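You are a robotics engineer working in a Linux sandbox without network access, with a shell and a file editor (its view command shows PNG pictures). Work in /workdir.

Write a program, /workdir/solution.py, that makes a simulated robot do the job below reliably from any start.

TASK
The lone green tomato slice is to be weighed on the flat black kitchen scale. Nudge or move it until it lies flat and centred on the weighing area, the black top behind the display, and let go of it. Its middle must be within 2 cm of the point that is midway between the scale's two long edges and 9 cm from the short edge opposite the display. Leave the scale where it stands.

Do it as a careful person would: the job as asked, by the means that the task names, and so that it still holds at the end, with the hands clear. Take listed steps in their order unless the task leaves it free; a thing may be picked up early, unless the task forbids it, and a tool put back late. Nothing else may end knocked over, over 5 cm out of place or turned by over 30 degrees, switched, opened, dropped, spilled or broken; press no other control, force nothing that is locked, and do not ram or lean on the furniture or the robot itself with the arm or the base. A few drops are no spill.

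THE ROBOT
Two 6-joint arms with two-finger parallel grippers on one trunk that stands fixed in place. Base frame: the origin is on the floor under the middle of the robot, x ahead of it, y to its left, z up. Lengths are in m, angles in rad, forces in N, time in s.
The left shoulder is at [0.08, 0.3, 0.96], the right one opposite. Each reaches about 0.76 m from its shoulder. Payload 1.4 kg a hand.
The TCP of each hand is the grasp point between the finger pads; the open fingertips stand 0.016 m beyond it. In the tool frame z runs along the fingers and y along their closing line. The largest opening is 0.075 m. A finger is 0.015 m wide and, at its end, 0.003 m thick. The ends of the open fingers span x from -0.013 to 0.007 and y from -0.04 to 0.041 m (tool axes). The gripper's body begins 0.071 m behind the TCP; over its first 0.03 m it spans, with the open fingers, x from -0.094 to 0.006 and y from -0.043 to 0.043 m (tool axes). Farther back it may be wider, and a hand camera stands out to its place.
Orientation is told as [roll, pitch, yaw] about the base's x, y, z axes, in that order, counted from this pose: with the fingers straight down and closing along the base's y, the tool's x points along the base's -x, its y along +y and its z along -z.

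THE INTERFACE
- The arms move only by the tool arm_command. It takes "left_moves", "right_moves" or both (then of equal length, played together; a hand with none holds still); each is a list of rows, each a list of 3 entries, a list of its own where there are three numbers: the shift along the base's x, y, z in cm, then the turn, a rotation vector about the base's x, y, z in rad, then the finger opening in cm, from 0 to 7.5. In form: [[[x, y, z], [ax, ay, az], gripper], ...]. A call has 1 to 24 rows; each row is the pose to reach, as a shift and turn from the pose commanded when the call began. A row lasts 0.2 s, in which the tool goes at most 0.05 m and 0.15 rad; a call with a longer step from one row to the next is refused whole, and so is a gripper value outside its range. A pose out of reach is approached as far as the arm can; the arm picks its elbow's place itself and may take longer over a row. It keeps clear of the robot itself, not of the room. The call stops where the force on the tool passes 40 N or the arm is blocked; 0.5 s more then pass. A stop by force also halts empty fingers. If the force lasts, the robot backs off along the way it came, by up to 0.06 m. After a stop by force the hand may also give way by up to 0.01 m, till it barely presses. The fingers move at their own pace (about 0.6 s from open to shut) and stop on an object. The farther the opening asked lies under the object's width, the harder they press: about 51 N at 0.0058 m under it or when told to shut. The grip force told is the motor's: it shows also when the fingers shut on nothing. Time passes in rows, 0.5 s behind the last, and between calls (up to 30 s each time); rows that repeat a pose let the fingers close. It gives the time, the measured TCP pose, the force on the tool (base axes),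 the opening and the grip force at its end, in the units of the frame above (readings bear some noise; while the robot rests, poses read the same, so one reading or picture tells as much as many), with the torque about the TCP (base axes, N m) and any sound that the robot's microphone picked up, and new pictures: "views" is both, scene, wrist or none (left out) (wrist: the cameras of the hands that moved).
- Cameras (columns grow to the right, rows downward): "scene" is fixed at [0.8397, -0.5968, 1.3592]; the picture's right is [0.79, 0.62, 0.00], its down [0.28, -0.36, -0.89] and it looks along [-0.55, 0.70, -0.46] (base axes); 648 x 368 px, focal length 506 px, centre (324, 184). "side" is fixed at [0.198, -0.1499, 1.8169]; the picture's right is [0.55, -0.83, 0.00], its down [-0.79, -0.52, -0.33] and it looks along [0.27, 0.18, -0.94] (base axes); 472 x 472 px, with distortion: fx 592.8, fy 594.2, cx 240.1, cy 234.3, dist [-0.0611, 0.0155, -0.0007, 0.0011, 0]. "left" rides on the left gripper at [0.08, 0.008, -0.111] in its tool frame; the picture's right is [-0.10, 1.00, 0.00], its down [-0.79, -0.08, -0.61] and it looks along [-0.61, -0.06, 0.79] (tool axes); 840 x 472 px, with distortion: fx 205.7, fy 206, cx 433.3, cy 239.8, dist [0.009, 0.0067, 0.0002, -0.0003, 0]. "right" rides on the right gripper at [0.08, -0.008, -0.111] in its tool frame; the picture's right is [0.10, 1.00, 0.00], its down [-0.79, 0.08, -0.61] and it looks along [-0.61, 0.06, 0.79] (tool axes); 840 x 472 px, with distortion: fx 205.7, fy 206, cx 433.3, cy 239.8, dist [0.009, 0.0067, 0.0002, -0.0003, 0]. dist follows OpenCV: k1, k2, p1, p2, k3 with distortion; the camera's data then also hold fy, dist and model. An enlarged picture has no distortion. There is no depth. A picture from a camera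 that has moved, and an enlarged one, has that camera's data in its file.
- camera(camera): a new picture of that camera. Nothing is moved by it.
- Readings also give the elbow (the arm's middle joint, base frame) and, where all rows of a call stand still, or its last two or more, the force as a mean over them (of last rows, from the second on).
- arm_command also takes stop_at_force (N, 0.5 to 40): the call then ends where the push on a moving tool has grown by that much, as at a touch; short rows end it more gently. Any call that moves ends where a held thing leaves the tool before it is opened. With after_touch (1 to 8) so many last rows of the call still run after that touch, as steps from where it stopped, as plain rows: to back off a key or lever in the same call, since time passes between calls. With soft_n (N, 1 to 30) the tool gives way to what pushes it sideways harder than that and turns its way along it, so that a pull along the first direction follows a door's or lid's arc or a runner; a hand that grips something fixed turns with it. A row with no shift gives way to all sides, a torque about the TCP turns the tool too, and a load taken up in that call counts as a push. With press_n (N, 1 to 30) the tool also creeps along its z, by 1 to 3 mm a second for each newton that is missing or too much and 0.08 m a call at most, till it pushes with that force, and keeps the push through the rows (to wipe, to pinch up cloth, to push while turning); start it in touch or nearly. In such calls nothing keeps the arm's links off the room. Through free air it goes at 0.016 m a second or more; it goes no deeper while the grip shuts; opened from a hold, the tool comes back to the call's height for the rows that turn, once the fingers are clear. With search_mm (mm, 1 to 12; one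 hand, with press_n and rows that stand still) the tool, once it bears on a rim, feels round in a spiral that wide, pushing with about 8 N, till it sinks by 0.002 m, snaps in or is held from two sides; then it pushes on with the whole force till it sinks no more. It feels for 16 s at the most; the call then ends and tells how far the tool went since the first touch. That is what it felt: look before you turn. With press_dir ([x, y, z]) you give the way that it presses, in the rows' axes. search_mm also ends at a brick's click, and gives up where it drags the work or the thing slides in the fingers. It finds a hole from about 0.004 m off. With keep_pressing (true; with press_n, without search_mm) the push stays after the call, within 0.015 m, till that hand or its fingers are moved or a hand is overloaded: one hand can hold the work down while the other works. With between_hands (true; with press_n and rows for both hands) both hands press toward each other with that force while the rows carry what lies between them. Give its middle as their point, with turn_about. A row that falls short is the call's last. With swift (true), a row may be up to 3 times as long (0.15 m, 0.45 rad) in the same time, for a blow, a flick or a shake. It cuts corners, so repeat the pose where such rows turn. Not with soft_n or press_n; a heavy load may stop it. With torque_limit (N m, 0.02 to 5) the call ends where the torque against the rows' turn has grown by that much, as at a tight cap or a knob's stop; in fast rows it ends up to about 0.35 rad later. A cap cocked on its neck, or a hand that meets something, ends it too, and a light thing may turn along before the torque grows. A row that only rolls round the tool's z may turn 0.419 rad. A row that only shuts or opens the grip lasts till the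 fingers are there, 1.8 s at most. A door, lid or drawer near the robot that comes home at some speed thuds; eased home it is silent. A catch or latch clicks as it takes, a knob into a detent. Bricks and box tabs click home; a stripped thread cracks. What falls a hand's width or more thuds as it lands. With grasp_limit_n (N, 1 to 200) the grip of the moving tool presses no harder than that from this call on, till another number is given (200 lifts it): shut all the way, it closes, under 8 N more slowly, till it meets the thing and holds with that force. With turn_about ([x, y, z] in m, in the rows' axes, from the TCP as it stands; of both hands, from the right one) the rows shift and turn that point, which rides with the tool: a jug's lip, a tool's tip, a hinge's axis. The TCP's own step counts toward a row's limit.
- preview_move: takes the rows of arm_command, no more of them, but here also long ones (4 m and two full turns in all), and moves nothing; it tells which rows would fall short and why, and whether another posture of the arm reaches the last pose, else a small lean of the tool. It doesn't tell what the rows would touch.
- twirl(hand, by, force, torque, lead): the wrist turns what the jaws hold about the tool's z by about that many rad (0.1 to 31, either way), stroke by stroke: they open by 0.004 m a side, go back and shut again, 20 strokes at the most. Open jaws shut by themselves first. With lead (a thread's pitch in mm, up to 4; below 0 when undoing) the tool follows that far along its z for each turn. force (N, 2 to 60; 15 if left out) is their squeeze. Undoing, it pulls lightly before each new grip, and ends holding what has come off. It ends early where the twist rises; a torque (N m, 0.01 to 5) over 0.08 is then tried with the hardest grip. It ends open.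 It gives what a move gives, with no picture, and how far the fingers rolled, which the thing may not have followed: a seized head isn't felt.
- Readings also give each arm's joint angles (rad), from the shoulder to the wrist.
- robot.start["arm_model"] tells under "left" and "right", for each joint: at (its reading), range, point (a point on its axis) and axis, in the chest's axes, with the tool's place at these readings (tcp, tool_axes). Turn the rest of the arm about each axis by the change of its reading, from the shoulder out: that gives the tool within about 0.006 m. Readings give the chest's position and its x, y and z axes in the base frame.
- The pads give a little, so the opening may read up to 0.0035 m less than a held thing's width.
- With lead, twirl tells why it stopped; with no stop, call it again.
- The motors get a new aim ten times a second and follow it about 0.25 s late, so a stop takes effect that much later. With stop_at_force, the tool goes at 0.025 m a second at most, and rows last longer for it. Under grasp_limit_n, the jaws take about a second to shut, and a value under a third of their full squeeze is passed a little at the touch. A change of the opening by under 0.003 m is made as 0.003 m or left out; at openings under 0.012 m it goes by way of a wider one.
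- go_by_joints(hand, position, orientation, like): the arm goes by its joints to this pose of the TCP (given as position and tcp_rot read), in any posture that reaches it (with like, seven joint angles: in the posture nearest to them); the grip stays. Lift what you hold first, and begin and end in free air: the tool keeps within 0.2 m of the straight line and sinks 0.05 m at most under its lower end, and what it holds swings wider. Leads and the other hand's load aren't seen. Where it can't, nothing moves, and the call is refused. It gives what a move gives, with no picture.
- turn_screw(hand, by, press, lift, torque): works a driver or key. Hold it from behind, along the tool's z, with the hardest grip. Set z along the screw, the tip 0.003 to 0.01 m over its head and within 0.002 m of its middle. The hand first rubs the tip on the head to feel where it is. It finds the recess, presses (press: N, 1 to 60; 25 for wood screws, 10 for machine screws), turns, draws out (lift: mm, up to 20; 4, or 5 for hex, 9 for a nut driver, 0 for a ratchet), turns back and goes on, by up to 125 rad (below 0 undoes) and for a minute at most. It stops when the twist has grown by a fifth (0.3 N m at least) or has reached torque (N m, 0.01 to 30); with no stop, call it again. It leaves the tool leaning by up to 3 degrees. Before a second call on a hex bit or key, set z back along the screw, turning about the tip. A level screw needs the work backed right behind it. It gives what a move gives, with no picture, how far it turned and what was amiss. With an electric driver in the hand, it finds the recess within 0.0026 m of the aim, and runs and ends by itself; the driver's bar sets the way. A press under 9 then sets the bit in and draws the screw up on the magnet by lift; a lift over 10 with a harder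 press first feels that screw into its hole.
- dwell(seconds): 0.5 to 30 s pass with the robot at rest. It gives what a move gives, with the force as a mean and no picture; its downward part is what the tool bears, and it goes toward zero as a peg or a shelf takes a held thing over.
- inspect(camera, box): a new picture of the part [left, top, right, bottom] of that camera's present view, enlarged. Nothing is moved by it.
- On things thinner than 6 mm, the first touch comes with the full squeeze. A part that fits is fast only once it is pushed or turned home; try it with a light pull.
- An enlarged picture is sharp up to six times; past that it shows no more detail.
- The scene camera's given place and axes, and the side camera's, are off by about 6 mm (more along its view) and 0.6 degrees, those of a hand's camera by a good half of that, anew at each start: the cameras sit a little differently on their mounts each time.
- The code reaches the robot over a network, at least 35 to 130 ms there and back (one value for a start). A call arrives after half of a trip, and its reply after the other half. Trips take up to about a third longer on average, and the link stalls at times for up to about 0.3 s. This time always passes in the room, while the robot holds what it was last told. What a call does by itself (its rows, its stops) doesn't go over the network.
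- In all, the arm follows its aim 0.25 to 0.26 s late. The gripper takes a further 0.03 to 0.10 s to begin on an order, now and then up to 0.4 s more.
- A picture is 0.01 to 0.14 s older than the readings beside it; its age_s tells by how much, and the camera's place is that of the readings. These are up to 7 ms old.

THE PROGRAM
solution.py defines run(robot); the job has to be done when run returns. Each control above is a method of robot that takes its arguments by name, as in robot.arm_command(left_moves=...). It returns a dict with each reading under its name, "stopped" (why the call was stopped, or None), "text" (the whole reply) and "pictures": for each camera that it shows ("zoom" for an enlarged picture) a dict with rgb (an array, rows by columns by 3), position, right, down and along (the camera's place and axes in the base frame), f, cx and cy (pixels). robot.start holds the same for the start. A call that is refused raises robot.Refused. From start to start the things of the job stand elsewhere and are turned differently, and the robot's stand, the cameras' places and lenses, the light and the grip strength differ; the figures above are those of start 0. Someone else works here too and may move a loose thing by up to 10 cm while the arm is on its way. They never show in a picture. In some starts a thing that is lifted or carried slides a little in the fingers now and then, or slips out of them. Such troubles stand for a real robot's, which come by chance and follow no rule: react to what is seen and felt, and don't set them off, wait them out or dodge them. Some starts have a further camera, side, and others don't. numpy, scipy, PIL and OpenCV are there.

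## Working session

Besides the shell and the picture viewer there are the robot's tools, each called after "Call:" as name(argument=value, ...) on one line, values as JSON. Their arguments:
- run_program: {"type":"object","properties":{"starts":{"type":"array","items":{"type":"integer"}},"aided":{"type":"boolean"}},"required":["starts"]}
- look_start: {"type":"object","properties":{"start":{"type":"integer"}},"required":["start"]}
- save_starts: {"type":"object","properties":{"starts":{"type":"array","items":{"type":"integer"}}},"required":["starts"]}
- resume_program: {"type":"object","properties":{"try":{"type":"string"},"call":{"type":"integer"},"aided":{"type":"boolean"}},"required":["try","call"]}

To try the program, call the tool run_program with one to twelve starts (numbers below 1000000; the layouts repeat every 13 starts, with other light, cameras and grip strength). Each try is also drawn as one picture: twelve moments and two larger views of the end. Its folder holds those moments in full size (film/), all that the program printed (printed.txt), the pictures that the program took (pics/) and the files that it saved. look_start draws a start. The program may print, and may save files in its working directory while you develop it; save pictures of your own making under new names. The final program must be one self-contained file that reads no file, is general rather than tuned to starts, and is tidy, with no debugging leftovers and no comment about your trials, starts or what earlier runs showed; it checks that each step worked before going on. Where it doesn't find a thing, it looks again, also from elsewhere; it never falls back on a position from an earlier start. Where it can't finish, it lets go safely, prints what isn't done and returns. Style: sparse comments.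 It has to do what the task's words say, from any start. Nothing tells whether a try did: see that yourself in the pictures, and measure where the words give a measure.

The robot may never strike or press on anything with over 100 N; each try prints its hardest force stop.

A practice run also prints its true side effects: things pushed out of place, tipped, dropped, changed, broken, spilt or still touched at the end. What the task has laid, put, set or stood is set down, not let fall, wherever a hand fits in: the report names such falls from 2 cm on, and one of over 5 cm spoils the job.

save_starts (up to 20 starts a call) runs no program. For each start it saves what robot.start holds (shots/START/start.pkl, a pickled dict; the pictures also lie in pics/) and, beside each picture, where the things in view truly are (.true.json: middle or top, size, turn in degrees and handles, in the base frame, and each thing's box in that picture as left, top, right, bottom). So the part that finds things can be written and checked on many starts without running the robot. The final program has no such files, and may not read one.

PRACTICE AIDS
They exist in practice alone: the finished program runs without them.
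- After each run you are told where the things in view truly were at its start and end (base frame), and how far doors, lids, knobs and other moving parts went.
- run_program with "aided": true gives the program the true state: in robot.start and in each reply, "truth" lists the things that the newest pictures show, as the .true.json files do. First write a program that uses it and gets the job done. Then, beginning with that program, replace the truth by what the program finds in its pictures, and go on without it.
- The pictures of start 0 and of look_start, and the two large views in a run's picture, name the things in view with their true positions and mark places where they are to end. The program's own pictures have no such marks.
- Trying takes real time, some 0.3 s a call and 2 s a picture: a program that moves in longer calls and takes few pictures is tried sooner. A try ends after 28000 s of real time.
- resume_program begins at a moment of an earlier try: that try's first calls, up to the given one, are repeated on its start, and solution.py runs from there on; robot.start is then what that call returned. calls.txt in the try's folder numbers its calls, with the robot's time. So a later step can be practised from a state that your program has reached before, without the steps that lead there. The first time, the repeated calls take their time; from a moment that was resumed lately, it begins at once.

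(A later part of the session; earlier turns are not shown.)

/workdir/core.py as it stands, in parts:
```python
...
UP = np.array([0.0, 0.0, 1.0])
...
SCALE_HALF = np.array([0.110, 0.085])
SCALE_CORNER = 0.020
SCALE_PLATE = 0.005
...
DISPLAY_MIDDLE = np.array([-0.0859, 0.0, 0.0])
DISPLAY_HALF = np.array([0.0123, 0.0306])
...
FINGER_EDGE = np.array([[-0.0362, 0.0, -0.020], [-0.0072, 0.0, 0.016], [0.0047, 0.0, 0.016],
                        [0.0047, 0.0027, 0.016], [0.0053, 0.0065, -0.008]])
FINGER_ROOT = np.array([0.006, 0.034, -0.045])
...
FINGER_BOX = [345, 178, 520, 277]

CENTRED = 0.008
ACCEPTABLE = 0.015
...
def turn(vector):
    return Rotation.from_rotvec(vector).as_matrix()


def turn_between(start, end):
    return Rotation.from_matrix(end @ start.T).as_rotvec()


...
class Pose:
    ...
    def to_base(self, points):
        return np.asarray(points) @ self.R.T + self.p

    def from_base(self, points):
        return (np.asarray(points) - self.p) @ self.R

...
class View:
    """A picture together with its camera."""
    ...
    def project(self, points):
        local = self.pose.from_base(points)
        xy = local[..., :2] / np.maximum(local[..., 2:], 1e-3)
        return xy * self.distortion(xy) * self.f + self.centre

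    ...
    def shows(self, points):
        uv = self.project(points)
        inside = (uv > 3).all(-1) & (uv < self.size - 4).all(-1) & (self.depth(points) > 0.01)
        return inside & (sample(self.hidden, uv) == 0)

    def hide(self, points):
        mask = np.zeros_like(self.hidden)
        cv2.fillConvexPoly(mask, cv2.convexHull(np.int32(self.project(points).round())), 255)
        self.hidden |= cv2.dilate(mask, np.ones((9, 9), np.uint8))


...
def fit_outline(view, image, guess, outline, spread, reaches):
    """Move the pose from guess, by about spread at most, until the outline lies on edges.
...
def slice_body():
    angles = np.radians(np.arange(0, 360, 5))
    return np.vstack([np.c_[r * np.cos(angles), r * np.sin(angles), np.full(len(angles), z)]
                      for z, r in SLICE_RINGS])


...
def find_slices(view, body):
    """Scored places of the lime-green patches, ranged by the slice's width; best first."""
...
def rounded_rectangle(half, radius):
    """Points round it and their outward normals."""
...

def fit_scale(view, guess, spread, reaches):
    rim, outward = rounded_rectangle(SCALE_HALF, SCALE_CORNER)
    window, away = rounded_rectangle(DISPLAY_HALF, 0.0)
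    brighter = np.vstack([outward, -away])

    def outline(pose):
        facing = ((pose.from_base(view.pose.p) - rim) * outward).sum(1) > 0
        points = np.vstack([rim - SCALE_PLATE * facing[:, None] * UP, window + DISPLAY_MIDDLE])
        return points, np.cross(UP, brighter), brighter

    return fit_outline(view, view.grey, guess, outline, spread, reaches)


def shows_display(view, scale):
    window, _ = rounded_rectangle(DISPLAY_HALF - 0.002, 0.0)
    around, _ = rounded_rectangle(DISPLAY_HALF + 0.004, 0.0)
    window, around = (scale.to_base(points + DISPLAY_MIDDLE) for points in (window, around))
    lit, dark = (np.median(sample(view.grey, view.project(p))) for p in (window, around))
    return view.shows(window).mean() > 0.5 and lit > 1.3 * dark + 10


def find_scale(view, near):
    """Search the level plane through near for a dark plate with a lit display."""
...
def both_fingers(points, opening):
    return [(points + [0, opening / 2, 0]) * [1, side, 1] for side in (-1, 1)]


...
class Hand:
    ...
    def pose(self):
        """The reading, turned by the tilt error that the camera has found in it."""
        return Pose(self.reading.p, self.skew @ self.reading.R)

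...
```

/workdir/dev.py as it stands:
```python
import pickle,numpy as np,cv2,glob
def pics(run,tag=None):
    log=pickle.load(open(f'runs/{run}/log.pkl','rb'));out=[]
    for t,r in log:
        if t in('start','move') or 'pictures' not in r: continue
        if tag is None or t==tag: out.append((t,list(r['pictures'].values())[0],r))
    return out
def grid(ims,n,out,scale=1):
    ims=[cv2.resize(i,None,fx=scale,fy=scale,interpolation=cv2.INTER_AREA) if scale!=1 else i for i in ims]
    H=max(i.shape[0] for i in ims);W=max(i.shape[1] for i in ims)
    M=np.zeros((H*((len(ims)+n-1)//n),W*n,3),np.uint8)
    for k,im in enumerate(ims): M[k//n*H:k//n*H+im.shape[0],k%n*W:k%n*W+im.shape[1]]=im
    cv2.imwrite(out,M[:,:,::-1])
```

View /workdir/tmp/m1.png

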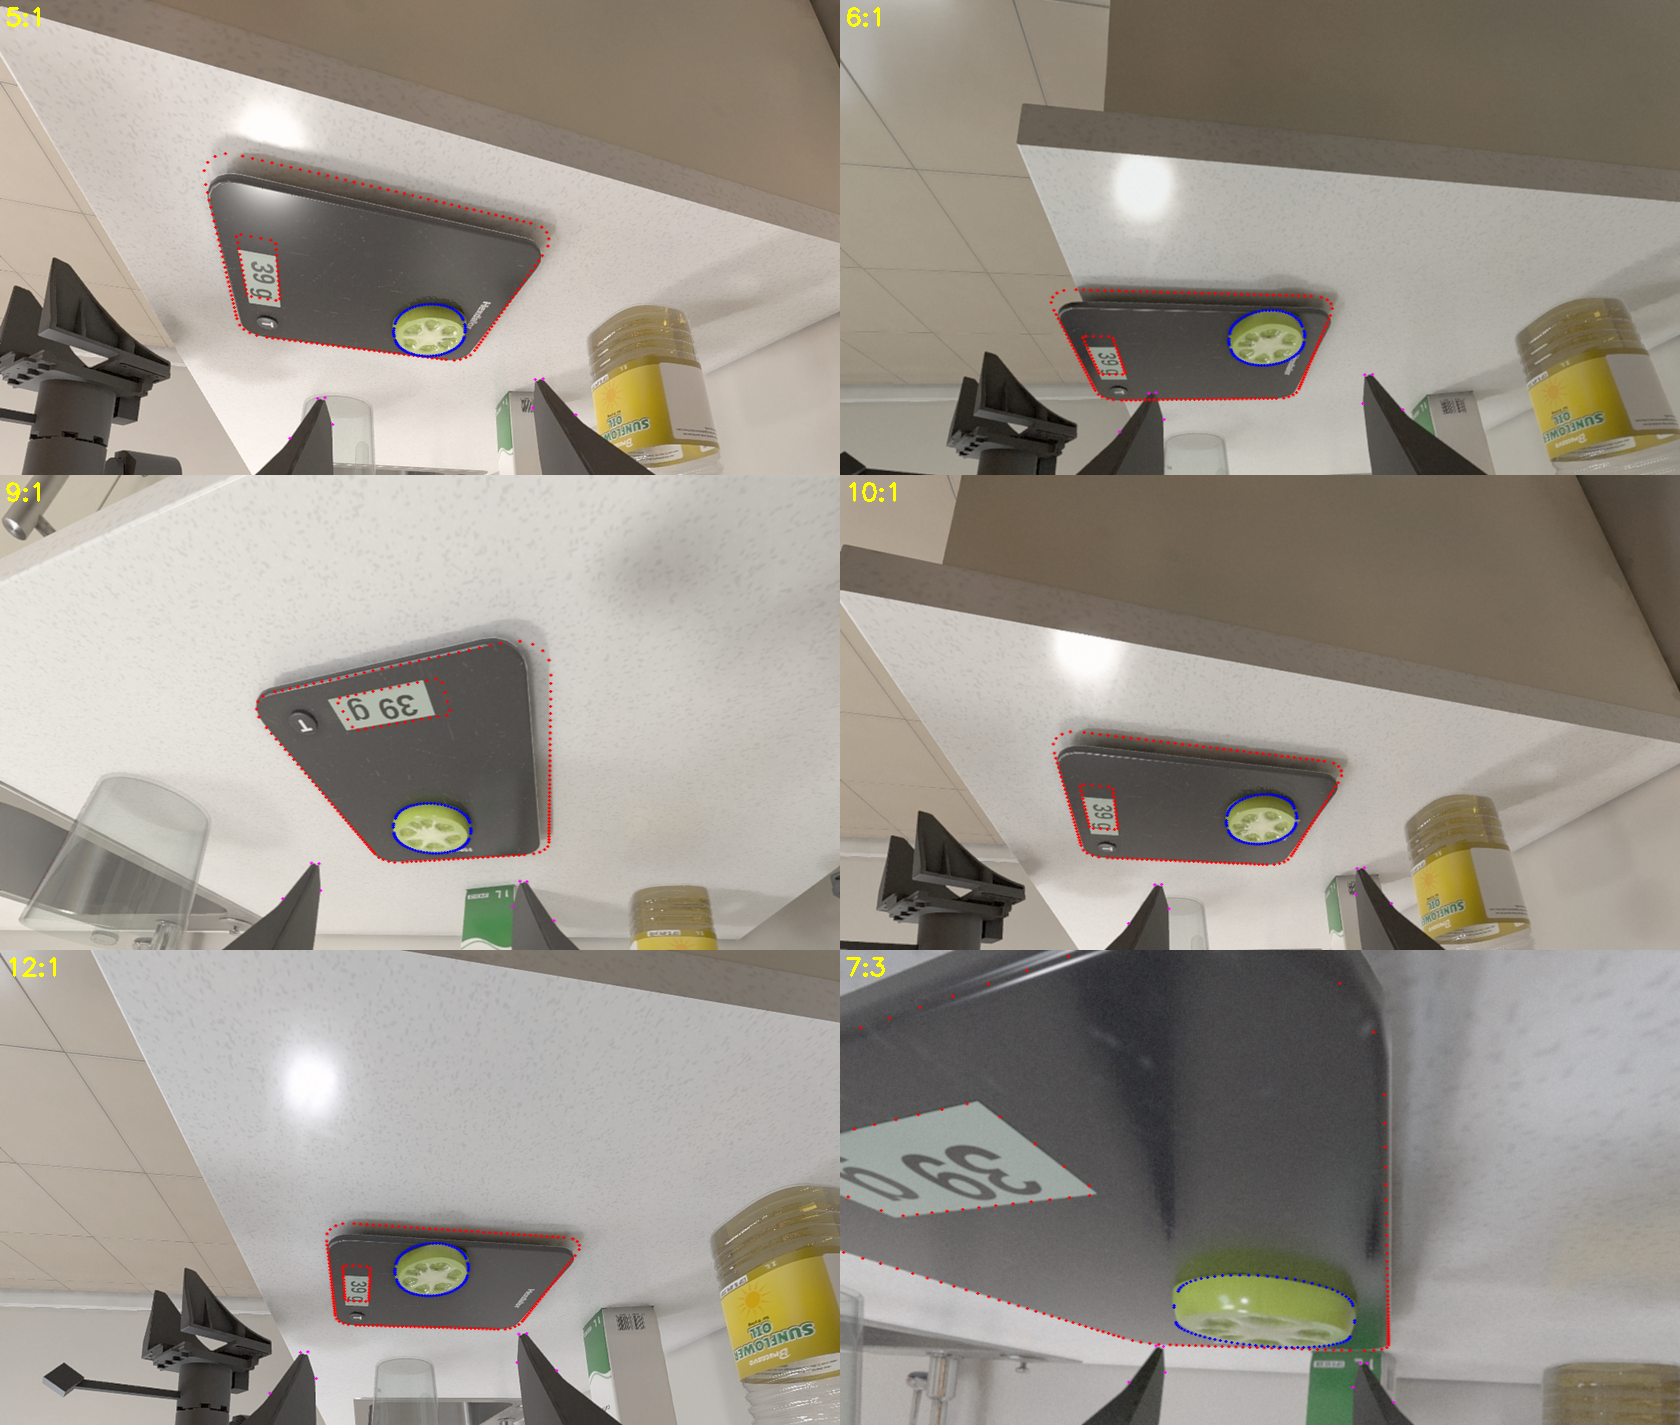

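```bash
cd /workdir && cp core.py core_v1.py && python - <<'E'
import json,glob,collections
c=collections.Counter()
for f in glob.glob('shots/*/pics/*scene*.true.json')+glob.glob('shots/*/*scene*.true.json'):
    T=json.load(open(f))
    T=T if isinstance(T,list) else T.get('things',T)
    for x in T:
        if x['name'] in('green tomato slice','kitchen scale'): c[(x['name'],tuple(x['size']))]+=1
print(c)
import pickle
L=pickle.load(open('runs/012_start5/log.pkl','rb'))
print(L[1].keys());print(L[1]['truth'])
for st in (0,1,3,4,5,6,7,8,9,10,11,12):
    L=pickle.load(open(f'runs/012_start{st}/log.pkl','rb'));print(st,len(L),sum('fit_scale' in e for e in L))
E
grep -n "look" runs/012_start3/printed.txt | head -14 | cut -c1-200; cat t9.py
```

```text
Counter({('green tomato slice', (0.068, 0.068, 0.011)): 100, ('kitchen scale', (0.17, 0.22, 0.018)): 100})
dict_keys(['pic', 'cam', 'hand', 'opening', 'box', 'truth', 'scale', 'slice', 'fit_scale', 'fit_slice', 'fit_cam'])
[{'name': 'green tomato slice', 'centre': [0.58, 0.021, 0.933], 'size': [0.068, 0.068, 0.011], 'yaw': 1.0, 'tilt': 0, 'foot_top_z': [0.928, 0.939]}, {'name': 'kitchen scale pan', 'top': [0.535, 0.014, 0.928], 'size': [0.146, 0.14], 'yaw': -45.0}, {'name': 'kitchen scale tare button', 'centre': [0.5, -0.098, 0.929], 'handles': [[0.5, -0.098, 0.931]], 'moves': 'slides', 'axis': [0.0, 0.0, -1.0], 'now': -0.0, 'shut_open': [0.0, 0.002]}, {'name': 'kitchen scale', 'centre': [0.522, 0.001, 0.919], 'size': [0.17, 0.22, 0.018], 'yaw': -45.0, 'tilt': 0, 'foot_top_z': [0.91, 0.928]}, {'name': 'sunflower oil bottle', 'centre': [0.707, 0.184, 1.046], 'size': [0.08, 0.08, 0.273], 'yaw': -45.0, 'tilt': 0, 'foot_top_z': [0.91, 1.183]}, {'name': 'lid', 'centre': [0.707, 0.184, 1.177], 'size': [0.037, 0.037, 0.018], 'yaw':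 -45.0, 'tilt': 0, 'foot_top_z': [1.168, 1.186]}, {'name': 'measuring jug', 'centre': [0.735, -0.211, 0.982], 'size': [0.173, 0.12, 0.145], 'yaw': -15.0, 'tilt': 0, 'foot_top_z': [0.91, 1.055], 'handles': [[0.812, -0.232, 0.99]]}, {'name': 'cupboard door', 'centre': [0.559, -0.236, 0.515], 'handles': [[0.706, -0.448, 0.756]], 'moves': 'turns', 'axis': [0.0, 0.0, -1.0], 'pivot': [0.341, -0.03, 0.514], 'now': 0.0, 'shut_open': [0.0, 94.0]}, {'name': 'buttermilk carton', 'centre': [0.841, 0.035, 1.026], 'size': [0.069, 0.069, 0.233], 'yaw': -35.0, 'tilt': 0, 'foot_top_z': [0.91, 1.143]}]
0 33 32
1 31 30
3 65 64
4 10 8
5 8 7
6 29 28
7 52 50
8 32 26
9 39 36
10 19 18
11 26 24
12 31 28
4: look1 grip-slice [-179.6   -3.5  142.3] roll -1.9 pitch 35.4 dskew [-1.6 -1.4] slice in scale [  8.7 -43.    3.2] TRUE [  5.7 -41.    5. ] tilt 0
6: look2 grip-slice [ 3.7 -3.1 59.7] roll -0.2 pitch 34.1 dskew [-0.2  0.2] slice in scale [  6.7 -41.8   3.6] TRUE [  5.7 -41.    5. ] tilt 0
8: look3 grip-slice [-1.8 -1.7 13.1] roll 0.2 pitch 33.4 dskew [-0.   0.1] slice in scale [  7.4 -41.8   4.4] TRUE [  5.7 -41.    5. ] tilt 0
10: look4 grip-slice [-0.1 -0.9 25.9] roll -0.1 pitch 34.2 dskew [0.  0.1] slice in scale [  7.1 -41.8   4.4] TRUE [  5.7 -41.    5. ] tilt 0
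12: look5 grip-slice [-1.1 -0.7 16.9] roll -0.1 pitch 33.8 dskew [ 0.  -0.1] slice in scale [  7.4 -41.8   4.4] TRUE [  5.7 -41.    5. ] tilt 0
14: look6 grip-slice [-0.4 -0.7  2.5] roll -0.1 pitch 33.9 dskew [0. 0.] slice in scale [  7.6 -41.8   4.6] TRUE [  5.7 -41.    5. ] tilt 0
16: look7 grip-slice [-0.   0.3  2.3] roll -0.1 pitch 34.1 dskew [0. 0.] slice in scale [  7.5 -41.9   4.6] TRUE [  5.7 -41.    5. ] tilt 0
18: look8 grip-slice [0.2 0.2 2.1] roll 0.0 pitch 34.2 dskew [-0.  0.] slice in scale [  7.3 -41.7   4.7] TRUE [  5.7 -41.    5. ] tilt 0
20: look9 grip-slice [0.3 0.3 2.1] roll 0.1 pitch 34.3 dskew [ 0.  -0.1] slice in scale [  7.4 -41.8   4.7] TRUE [  5.7 -41.    5. ] tilt 0
22: look10 grip-slice [0.5 0.3 2.2] roll 0.1 pitch 34.1 dskew [0.  0.1] slice in scale [  7.4 -41.9   4.7] TRUE [  5.7 -41.    5. ] tilt 0
24: look11 grip-slice [0.7 0.2 2.1] roll 0.1 pitch 34.4 dskew [0.1 0. ] slice in scale [  7.3 -41.8   4.7] TRUE [  5.7 -41.    5. ] tilt 0
28: look12 grip-slice [-186.5    5.5  149.9] roll -0.0 pitch 35.3 dskew [ 0.1 -0.4] slice in scale [  8.3 -42.8   3.4] TRUE [  5.7 -41.    5. ] tilt 0
30: look13 grip-slice [ 4.2 -2.5 59.2] roll 0.1 pitch 33.6 dskew [-0.1  0.4] slice in scale [  6.6 -41.8   3.6] TRUE [  5.7 -41.    5. ] tilt 0
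32: look14 grip-slice [-1.3 -2.2 14. ] roll 0.1 pitch 33.7 dskew [-0.1  0.1] slice in scale [  7.3 -41.8   4.5] TRUE [  5.7 -41.    5. ] tilt 0
from core import *
from dev import *
import time
np.set_printoptions(linewidth=200,suppress=True,precision=1)
for i in [0,1,3,4,5,6,7,9,10,11,12]:
    run_=f'007_start{i}'
    s=pickle.load(open(f'runs/{run_}/log.pkl','rb'))[0][1]
    T={t['name']:t for t in s['truth']};sc=T['kitchen scale'];S=Pose(np.array(sc['centre'])+[0,0,0.009],turn(np.radians(sc['yaw']+90)*UP));sl=np.array(T['green tomato slice']['centre'])
    for tag in('far','far_zoom'):
        t0=time.time();v=View(pics(run_,tag)[0][1]);p,score=find_slices(v)[0]
        v.hide(p+1.05*slice_body(24))
        P=find_scale(v,p-0.0055*UP)
        print(i,tag,round(score,2),None if P is None else ((P.from_base(p)-S.from_base(sl))*1e3,np.degrees(turn_between(S.R,P.R))),round(time.time()-t0,2))
```

```bash
cd /workdir && python - <<'E'
s=open('core.py').read()
a=s.index('def fit_scale(');b=s.index('def shows_display(')
s=s[:a]+'''def fit_scale(view, guess, spread, reaches):
    """Pose of the scale near guess, and the share of its outline that matched."""
    rim, outward = rounded_rectangle(SCALE_HALF, SCALE_CORNER)
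    window, away = rounded_rectangle(DISPLAY_HALF, 0.0)

    # A side that faces the camera shows its shadow instead of a clean edge.
    to_camera = guess.from_base(view.pose.p) - rim
    facing = (to_camera * outward).sum(1) / to_camera[:, 2]
    clean = facing < FACING
    points = np.vstack([(rim - SCALE_PLATE * np.outer(facing > 0, UP))[clean],
                        window + DISPLAY_MIDDLE])
    brighter = np.vstack([outward[clean], -away])
    outline = points, np.cross(UP, brighter), brighter
    return fit_outline(view, view.grey, guess, lambda pose: outline, spread, reaches)


'''+s[b:]
s=s.replace('CENTRED = 0.008','FACING = 0.2\nCENTRED = 0.008')
open('core.py','w').write(s)
E
cat > t20.py <<'E'
import core,sys,time
from core import *
from dev import *
from multiprocessing import Pool
np.set_printoptions(linewidth=200,suppress=True,precision=1)
def truth(T):
    T={t['name']:t for t in T};sc=T['kitchen scale'];S=Pose(np.array(sc['centre'])+[0,0,0.009],turn(np.radians(sc['yaw']+90)*UP));return S,np.array(T['green tomato slice']['centre'])
def cases():
    out=[]
    for i in [0,1,3,4,5,6,7,9,10,11,12]:
        s=pickle.load(open(f'runs/007_start{i}/log.pkl','rb'))[0][1]
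        for tag in('far','far_zoom'): out.append((f'007 {i} {tag}',pics(f'007_start{i}',tag)[0][1],None,s['truth'],None))
    for i in [0,1,3,4,5,6,7,8,9,10,11,12]:
        L=pickle.load(open(f'runs/012_start{i}/log.pkl','rb'));n=0
        for k,e in enumerate(L):
            if e['box']!=FINGER_BOX and e['hand'][0][2]>1.03 and n<3:
                n+=1;out.append((f'012 {i}:{k}',e['pic'],e['cam'],e['truth'],(e['hand'],e['opening'])))
    return out
def one(c):
    name,pic,cam,T,hand=c
    t0=time.time();v=View(pic,cam and Pose(*cam));p,score=find_slices(v,slice_body())[0]
    if hand:
        for f in both_fingers(np.vstack([FINGER_EDGE,FINGER_ROOT]),hand[1]): v.hide(Pose(*hand[0]).to_base(f))
    v.hide(p+1.05*slice_body())
    P=find_scale(v,p-0.0055*UP)
    try:S,sl=truth(T)
    except KeyError: return name,'no truth'
    return name,round(score,2),None if P is None else ((P.from_base(p)-S.from_base(sl))*1e3,np.degrees(turn_between(S.R,P.R))),round(time.time()-t0,2)
if __name__=='__main__':
    if len(sys.argv)>1: core.FACING=float(sys.argv[1])
    with Pool(4) as P:
        for r in P.map(one,cases()): print(*r)
E
nproc; python t20.py 0.2
```

```text
2
007 0 far 1.0 (array([-3.6,  2.4,  3.3]), array([ 1.3, -1. ,  0.6])) 0.51
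007 0 far_zoom 0.96 (array([-2.3,  2.5,  2.5]), array([ 1.4, -1.1,  0.6])) 0.49
007 1 far 1.0 (array([-1.8, -0.4,  1.2]), array([ 1.9, -2.1,  0.1])) 0.34
007 1 far_zoom 1.0 (array([-4. ,  0.6,  2.3]), array([ 1.9, -2.3,  0.1])) 0.35
007 3 far 1.0 (array([ 5.3, -3.3, -3.1]), array([ 1.4,  1.6, -1.6])) 0.54
007 3 far_zoom 0.86 (array([ 6.6, -3.7, -4.4]), array([ 1.4,  1.5, -1.6])) 0.47
007 4 far 0.96 (array([-10.9,   3.5,   7.5]), array([-2.2, -4.4,  3.9])) 0.3
007 4 far_zoom 0.92 (array([-9.5,  3.4,  6.2]), array([-2. , -4.5,  4. ])) 0.37
007 5 far 1.0 (array([-12.5,   0.6,  10.4]), array([ 1.8, -3.6,  2.3])) 0.36
007 5 far_zoom 1.0 (array([-13.2,   1.2,  10.3]), array([ 1.7, -3.9,  2.3])) 0.18
007 6 far 1.0 (array([0.1, 1.2, 0.4]), array([ 1.6,  2.7, -3.8])) 0.17
007 6 far_zoom 0.88 (array([-0.5,  2. ,  1.3]), array([ 1.4,  2.3, -3.8])) 0.22
007 7 far 1.0 (array([-0.2,  0.5,  0.5]), array([-3.5,  1.6, -0.3])) 0.26
007 7 far_zoom 0.96 (array([ 3.7, -0.5, -2.3]), array([-3.5,  1.5, -0.3])) 0.5
007 9 far 1.0 (array([ 7.6, -9.3, -5.4]), array([ 0.8,  0.1, -1.8])) 0.44
007 9 far_zoom 1.0 (array([ 6.9, -8. , -4.9]), array([ 1. ,  0.3, -2. ])) 0.35
007 10 far 1.0 (array([-9.9,  0.9,  7. ]), array([ 4.7, -1.7, -1.4])) 0.38
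007 10 far_zoom 0.92 None 0.4
007 11 far 0.97 (array([ 0.3, -1.6,  0.3]), array([ 0.8,  0.7, -0.8])) 0.35
007 11 far_zoom 0.84 (array([-1.2, -0.2,  1.3]), array([ 1.1,  0.7, -0.8])) 0.37
007 12 far 1.0 (array([-9.3,  1.3,  6.8]), array([ 1.6, -2.2,  0.6])) 0.35
007 12 far_zoom 1.0 (array([-8.1,  1.5,  5.9]), array([ 1.5, -2.1,  0.6])) 0.37
012 0:1 1.0 (array([-2.1,  2.1,  2.2]), array([ 1.4, -1. ,  0.6])) 0.38
012 0:7 0.91 (array([ 2.8,  0.5, -0.9]), array([-0.4,  0. ,  0.5])) 0.5
012 0:13 0.92 (array([ 1.2,  0.9, -0.3]), array([-0.2, -0. ,  0.4])) 0.36
012 1:1 1.0 None 0.37
012 1:6 0.92 (array([ 5. , -4.2, -4. ]), array([-0.3,  0.1, -0.4])) 0.4
012 1:11 0.93 (array([ 5.2, -3.4, -4.1]), array([-0.1,  0.2, -0.2])) 0.56
012 3:1 0.84 (array([ 5.9, -3.4, -4. ]), array([ 1.5,  1.4, -1.6])) 0.38
012 3:12 0.92 (array([ 3.4, -2. , -1.9]), array([-0.1,  0.4, -1.8])) 0.4
012 3:22 0.92 (array([ 3.8, -2.3, -2.3]), array([-0.2,  0.2, -1.9])) 0.43
012 4:1 0.96 (array([-9.7,  3.5,  6.2]), array([-2. , -4.4,  4. ])) 0.57
012 4:9 0.87 (array([-2.3,  0.4,  1.9]), array([-0.2,  0.2,  3.4])) 0.4
012 5:1 0.88 (array([ 1.3, -4.1, -1.6]), array([ 3.5, -0.4, -2.7])) 0.19
012 5:2 0.92 (array([  5.2, -14.6,  -7.6]), array([ 3.6,  2.6, -2.6])) 0.18
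012 5:3 0.91 (array([  5.6, -16. ,  -8.3]), array([ 3.3,  3. , -2.6])) 0.17
012 6:1 0.88 (array([ 2.4,  0.5, -1. ]), array([-0.7,  1. ,  0.8])) 0.57
012 6:5 1.0 (array([ 2.4,  0.6, -1.5]), array([1. , 1.6, 0.8])) 0.39
012 6:9 0.96 (array([ 2.5, -0.4, -1.5]), array([0.8, 1.3, 0.7])) 0.37
012 7:1 0.97 (array([ 3.8, -0.5, -2.3]), array([-3.4,  1.5, -0.4])) 0.39
012 7:10 0.96 (array([-4. ,  2.4,  3.1]), array([-0.4, -0.2, -0.2])) 0.52
012 7:13 1.0 (array([-4.1,  2.3,  3.1]), array([-0.2,  0. , -0.2])) 0.35
012 8:1 0.99 (array([ 1.5, -1.3, -0. ]), array([-3.2, -0.6,  3.9])) 0.37
012 8:6 0.83 (array([-2.3,  1.7,  2.5]), array([0.2, 0.6, 4. ])) 0.37
012 8:11 0.88 (array([1.3, 0.2, 0.6]), array([0.5, 0.4, 4. ])) 0.18
012 9:1 1.0 (array([ 5.5, -7.9, -3.9]), array([ 1.4,  0.4, -1.1])) 0.17
012 9:11 0.96 (array([ 13.9, -11.5, -10. ]), array([-2.7,  1.1, -1.9])) 0.36
012 9:15 1.0 (array([ 12.8, -10.5,  -8.9]), array([-2.5,  0.9, -2.4])) 0.36
012 10:1 0.97 (array([ 1.7, -3.2, -2.5]), array([-0.2,  1.5, -0.4])) 0.41
012 10:6 0.99 (array([ 1.5,  1. , -0.3]), array([ 0.2,  0. , -0.1])) 0.37
012 10:7 0.95 (array([  6.5, -13.4,  -8. ]), array([ 3.2,  3.2, -0.3])) 0.38
012 11:1 0.91 (array([-0.4, -0.7,  0.7]), array([ 0.9,  0.7, -0.9])) 0.28
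012 11:5 0.84 (array([-3.6,  0.7,  2.7]), array([ 0.2, -0.1, -1. ])) 0.38
012 11:9 0.82 (array([-2.6, -0.4,  2. ]), array([ 0.1, -0. , -1. ])) 0.23
012 12:1 0.97 (array([ 1.7, -4. , -3.6]), array([ 3.4,  1.4, -1.9])) 0.17
012 12:8 0.95 (array([1. , 2.4, 0.4]), array([ 0.5,  0.5, -2.1])) 0.18
012 12:13 0.82 (array([ 1.4, -3.4, -3.6]), array([ 1.2,  2.3, -2. ])) 0.2
```

```bash
cd /workdir && cat > t21.py <<'E'
from t20 import *
def draw(c):
    name,pic,cam,T,hand=c
    v=View(pic,cam and Pose(*cam));p,score=find_slices(v,slice_body())[0]
    if hand:
        for f in both_fingers(np.vstack([FINGER_EDGE,FINGER_ROOT]),hand[1]): v.hide(Pose(*hand[0]).to_base(f))
    v.hide(p+1.05*slice_body())
    S=find_scale(v,p-0.0055*UP);v.hidden[:]=0
    K=2
    im=cv2.resize((255*(v.rgb/255)**0.65).astype(np.uint8),None,fx=K,fy=K,interpolation=cv2.INTER_CUBIC)
    def pts(P,col):
        for q in (v.project(P)[v.shows(P)]+.5)*K-.5: cv2.circle(im,tuple(np.round(q*16).astype(int)),16,col,-1,cv2.LINE_AA,4)
    if S: pts(S.to_base(rounded_rectangle(SCALE_HALF,SCALE_CORNER)[0]),(255,0,0));pts(S.to_base(rounded_rectangle(DISPLAY_HALF,0)[0]+DISPLAY_MIDDLE),(255,0,0))
    b=p+slice_body();h=cv2.convexHull(np.float32(v.project(b)),returnPoints=False).ravel();pts(b[h],(0,0,255))
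    c=(v.project(S.p if S else p)*K).astype(int);x=int(np.clip(c[0]-420,0,im.shape[1]-840));y=int(np.clip(c[1]-280,0,im.shape[0]-520))
    im=im[y:y+520,x:x+840].copy();cv2.putText(im,name,(5,25),0,.8,(255,255,0),2);return im
C={c[0]:c for c in cases()}
grid([draw(C[n]) for n in sys.argv[1:]],2,'tmp/m1.png')
E
python t21.py "012 5:2" "012 9:11" "012 1:1" "007 5 far_zoom" "007 4 far_zoom" "012 3:1"
```

```text
(no output)
```

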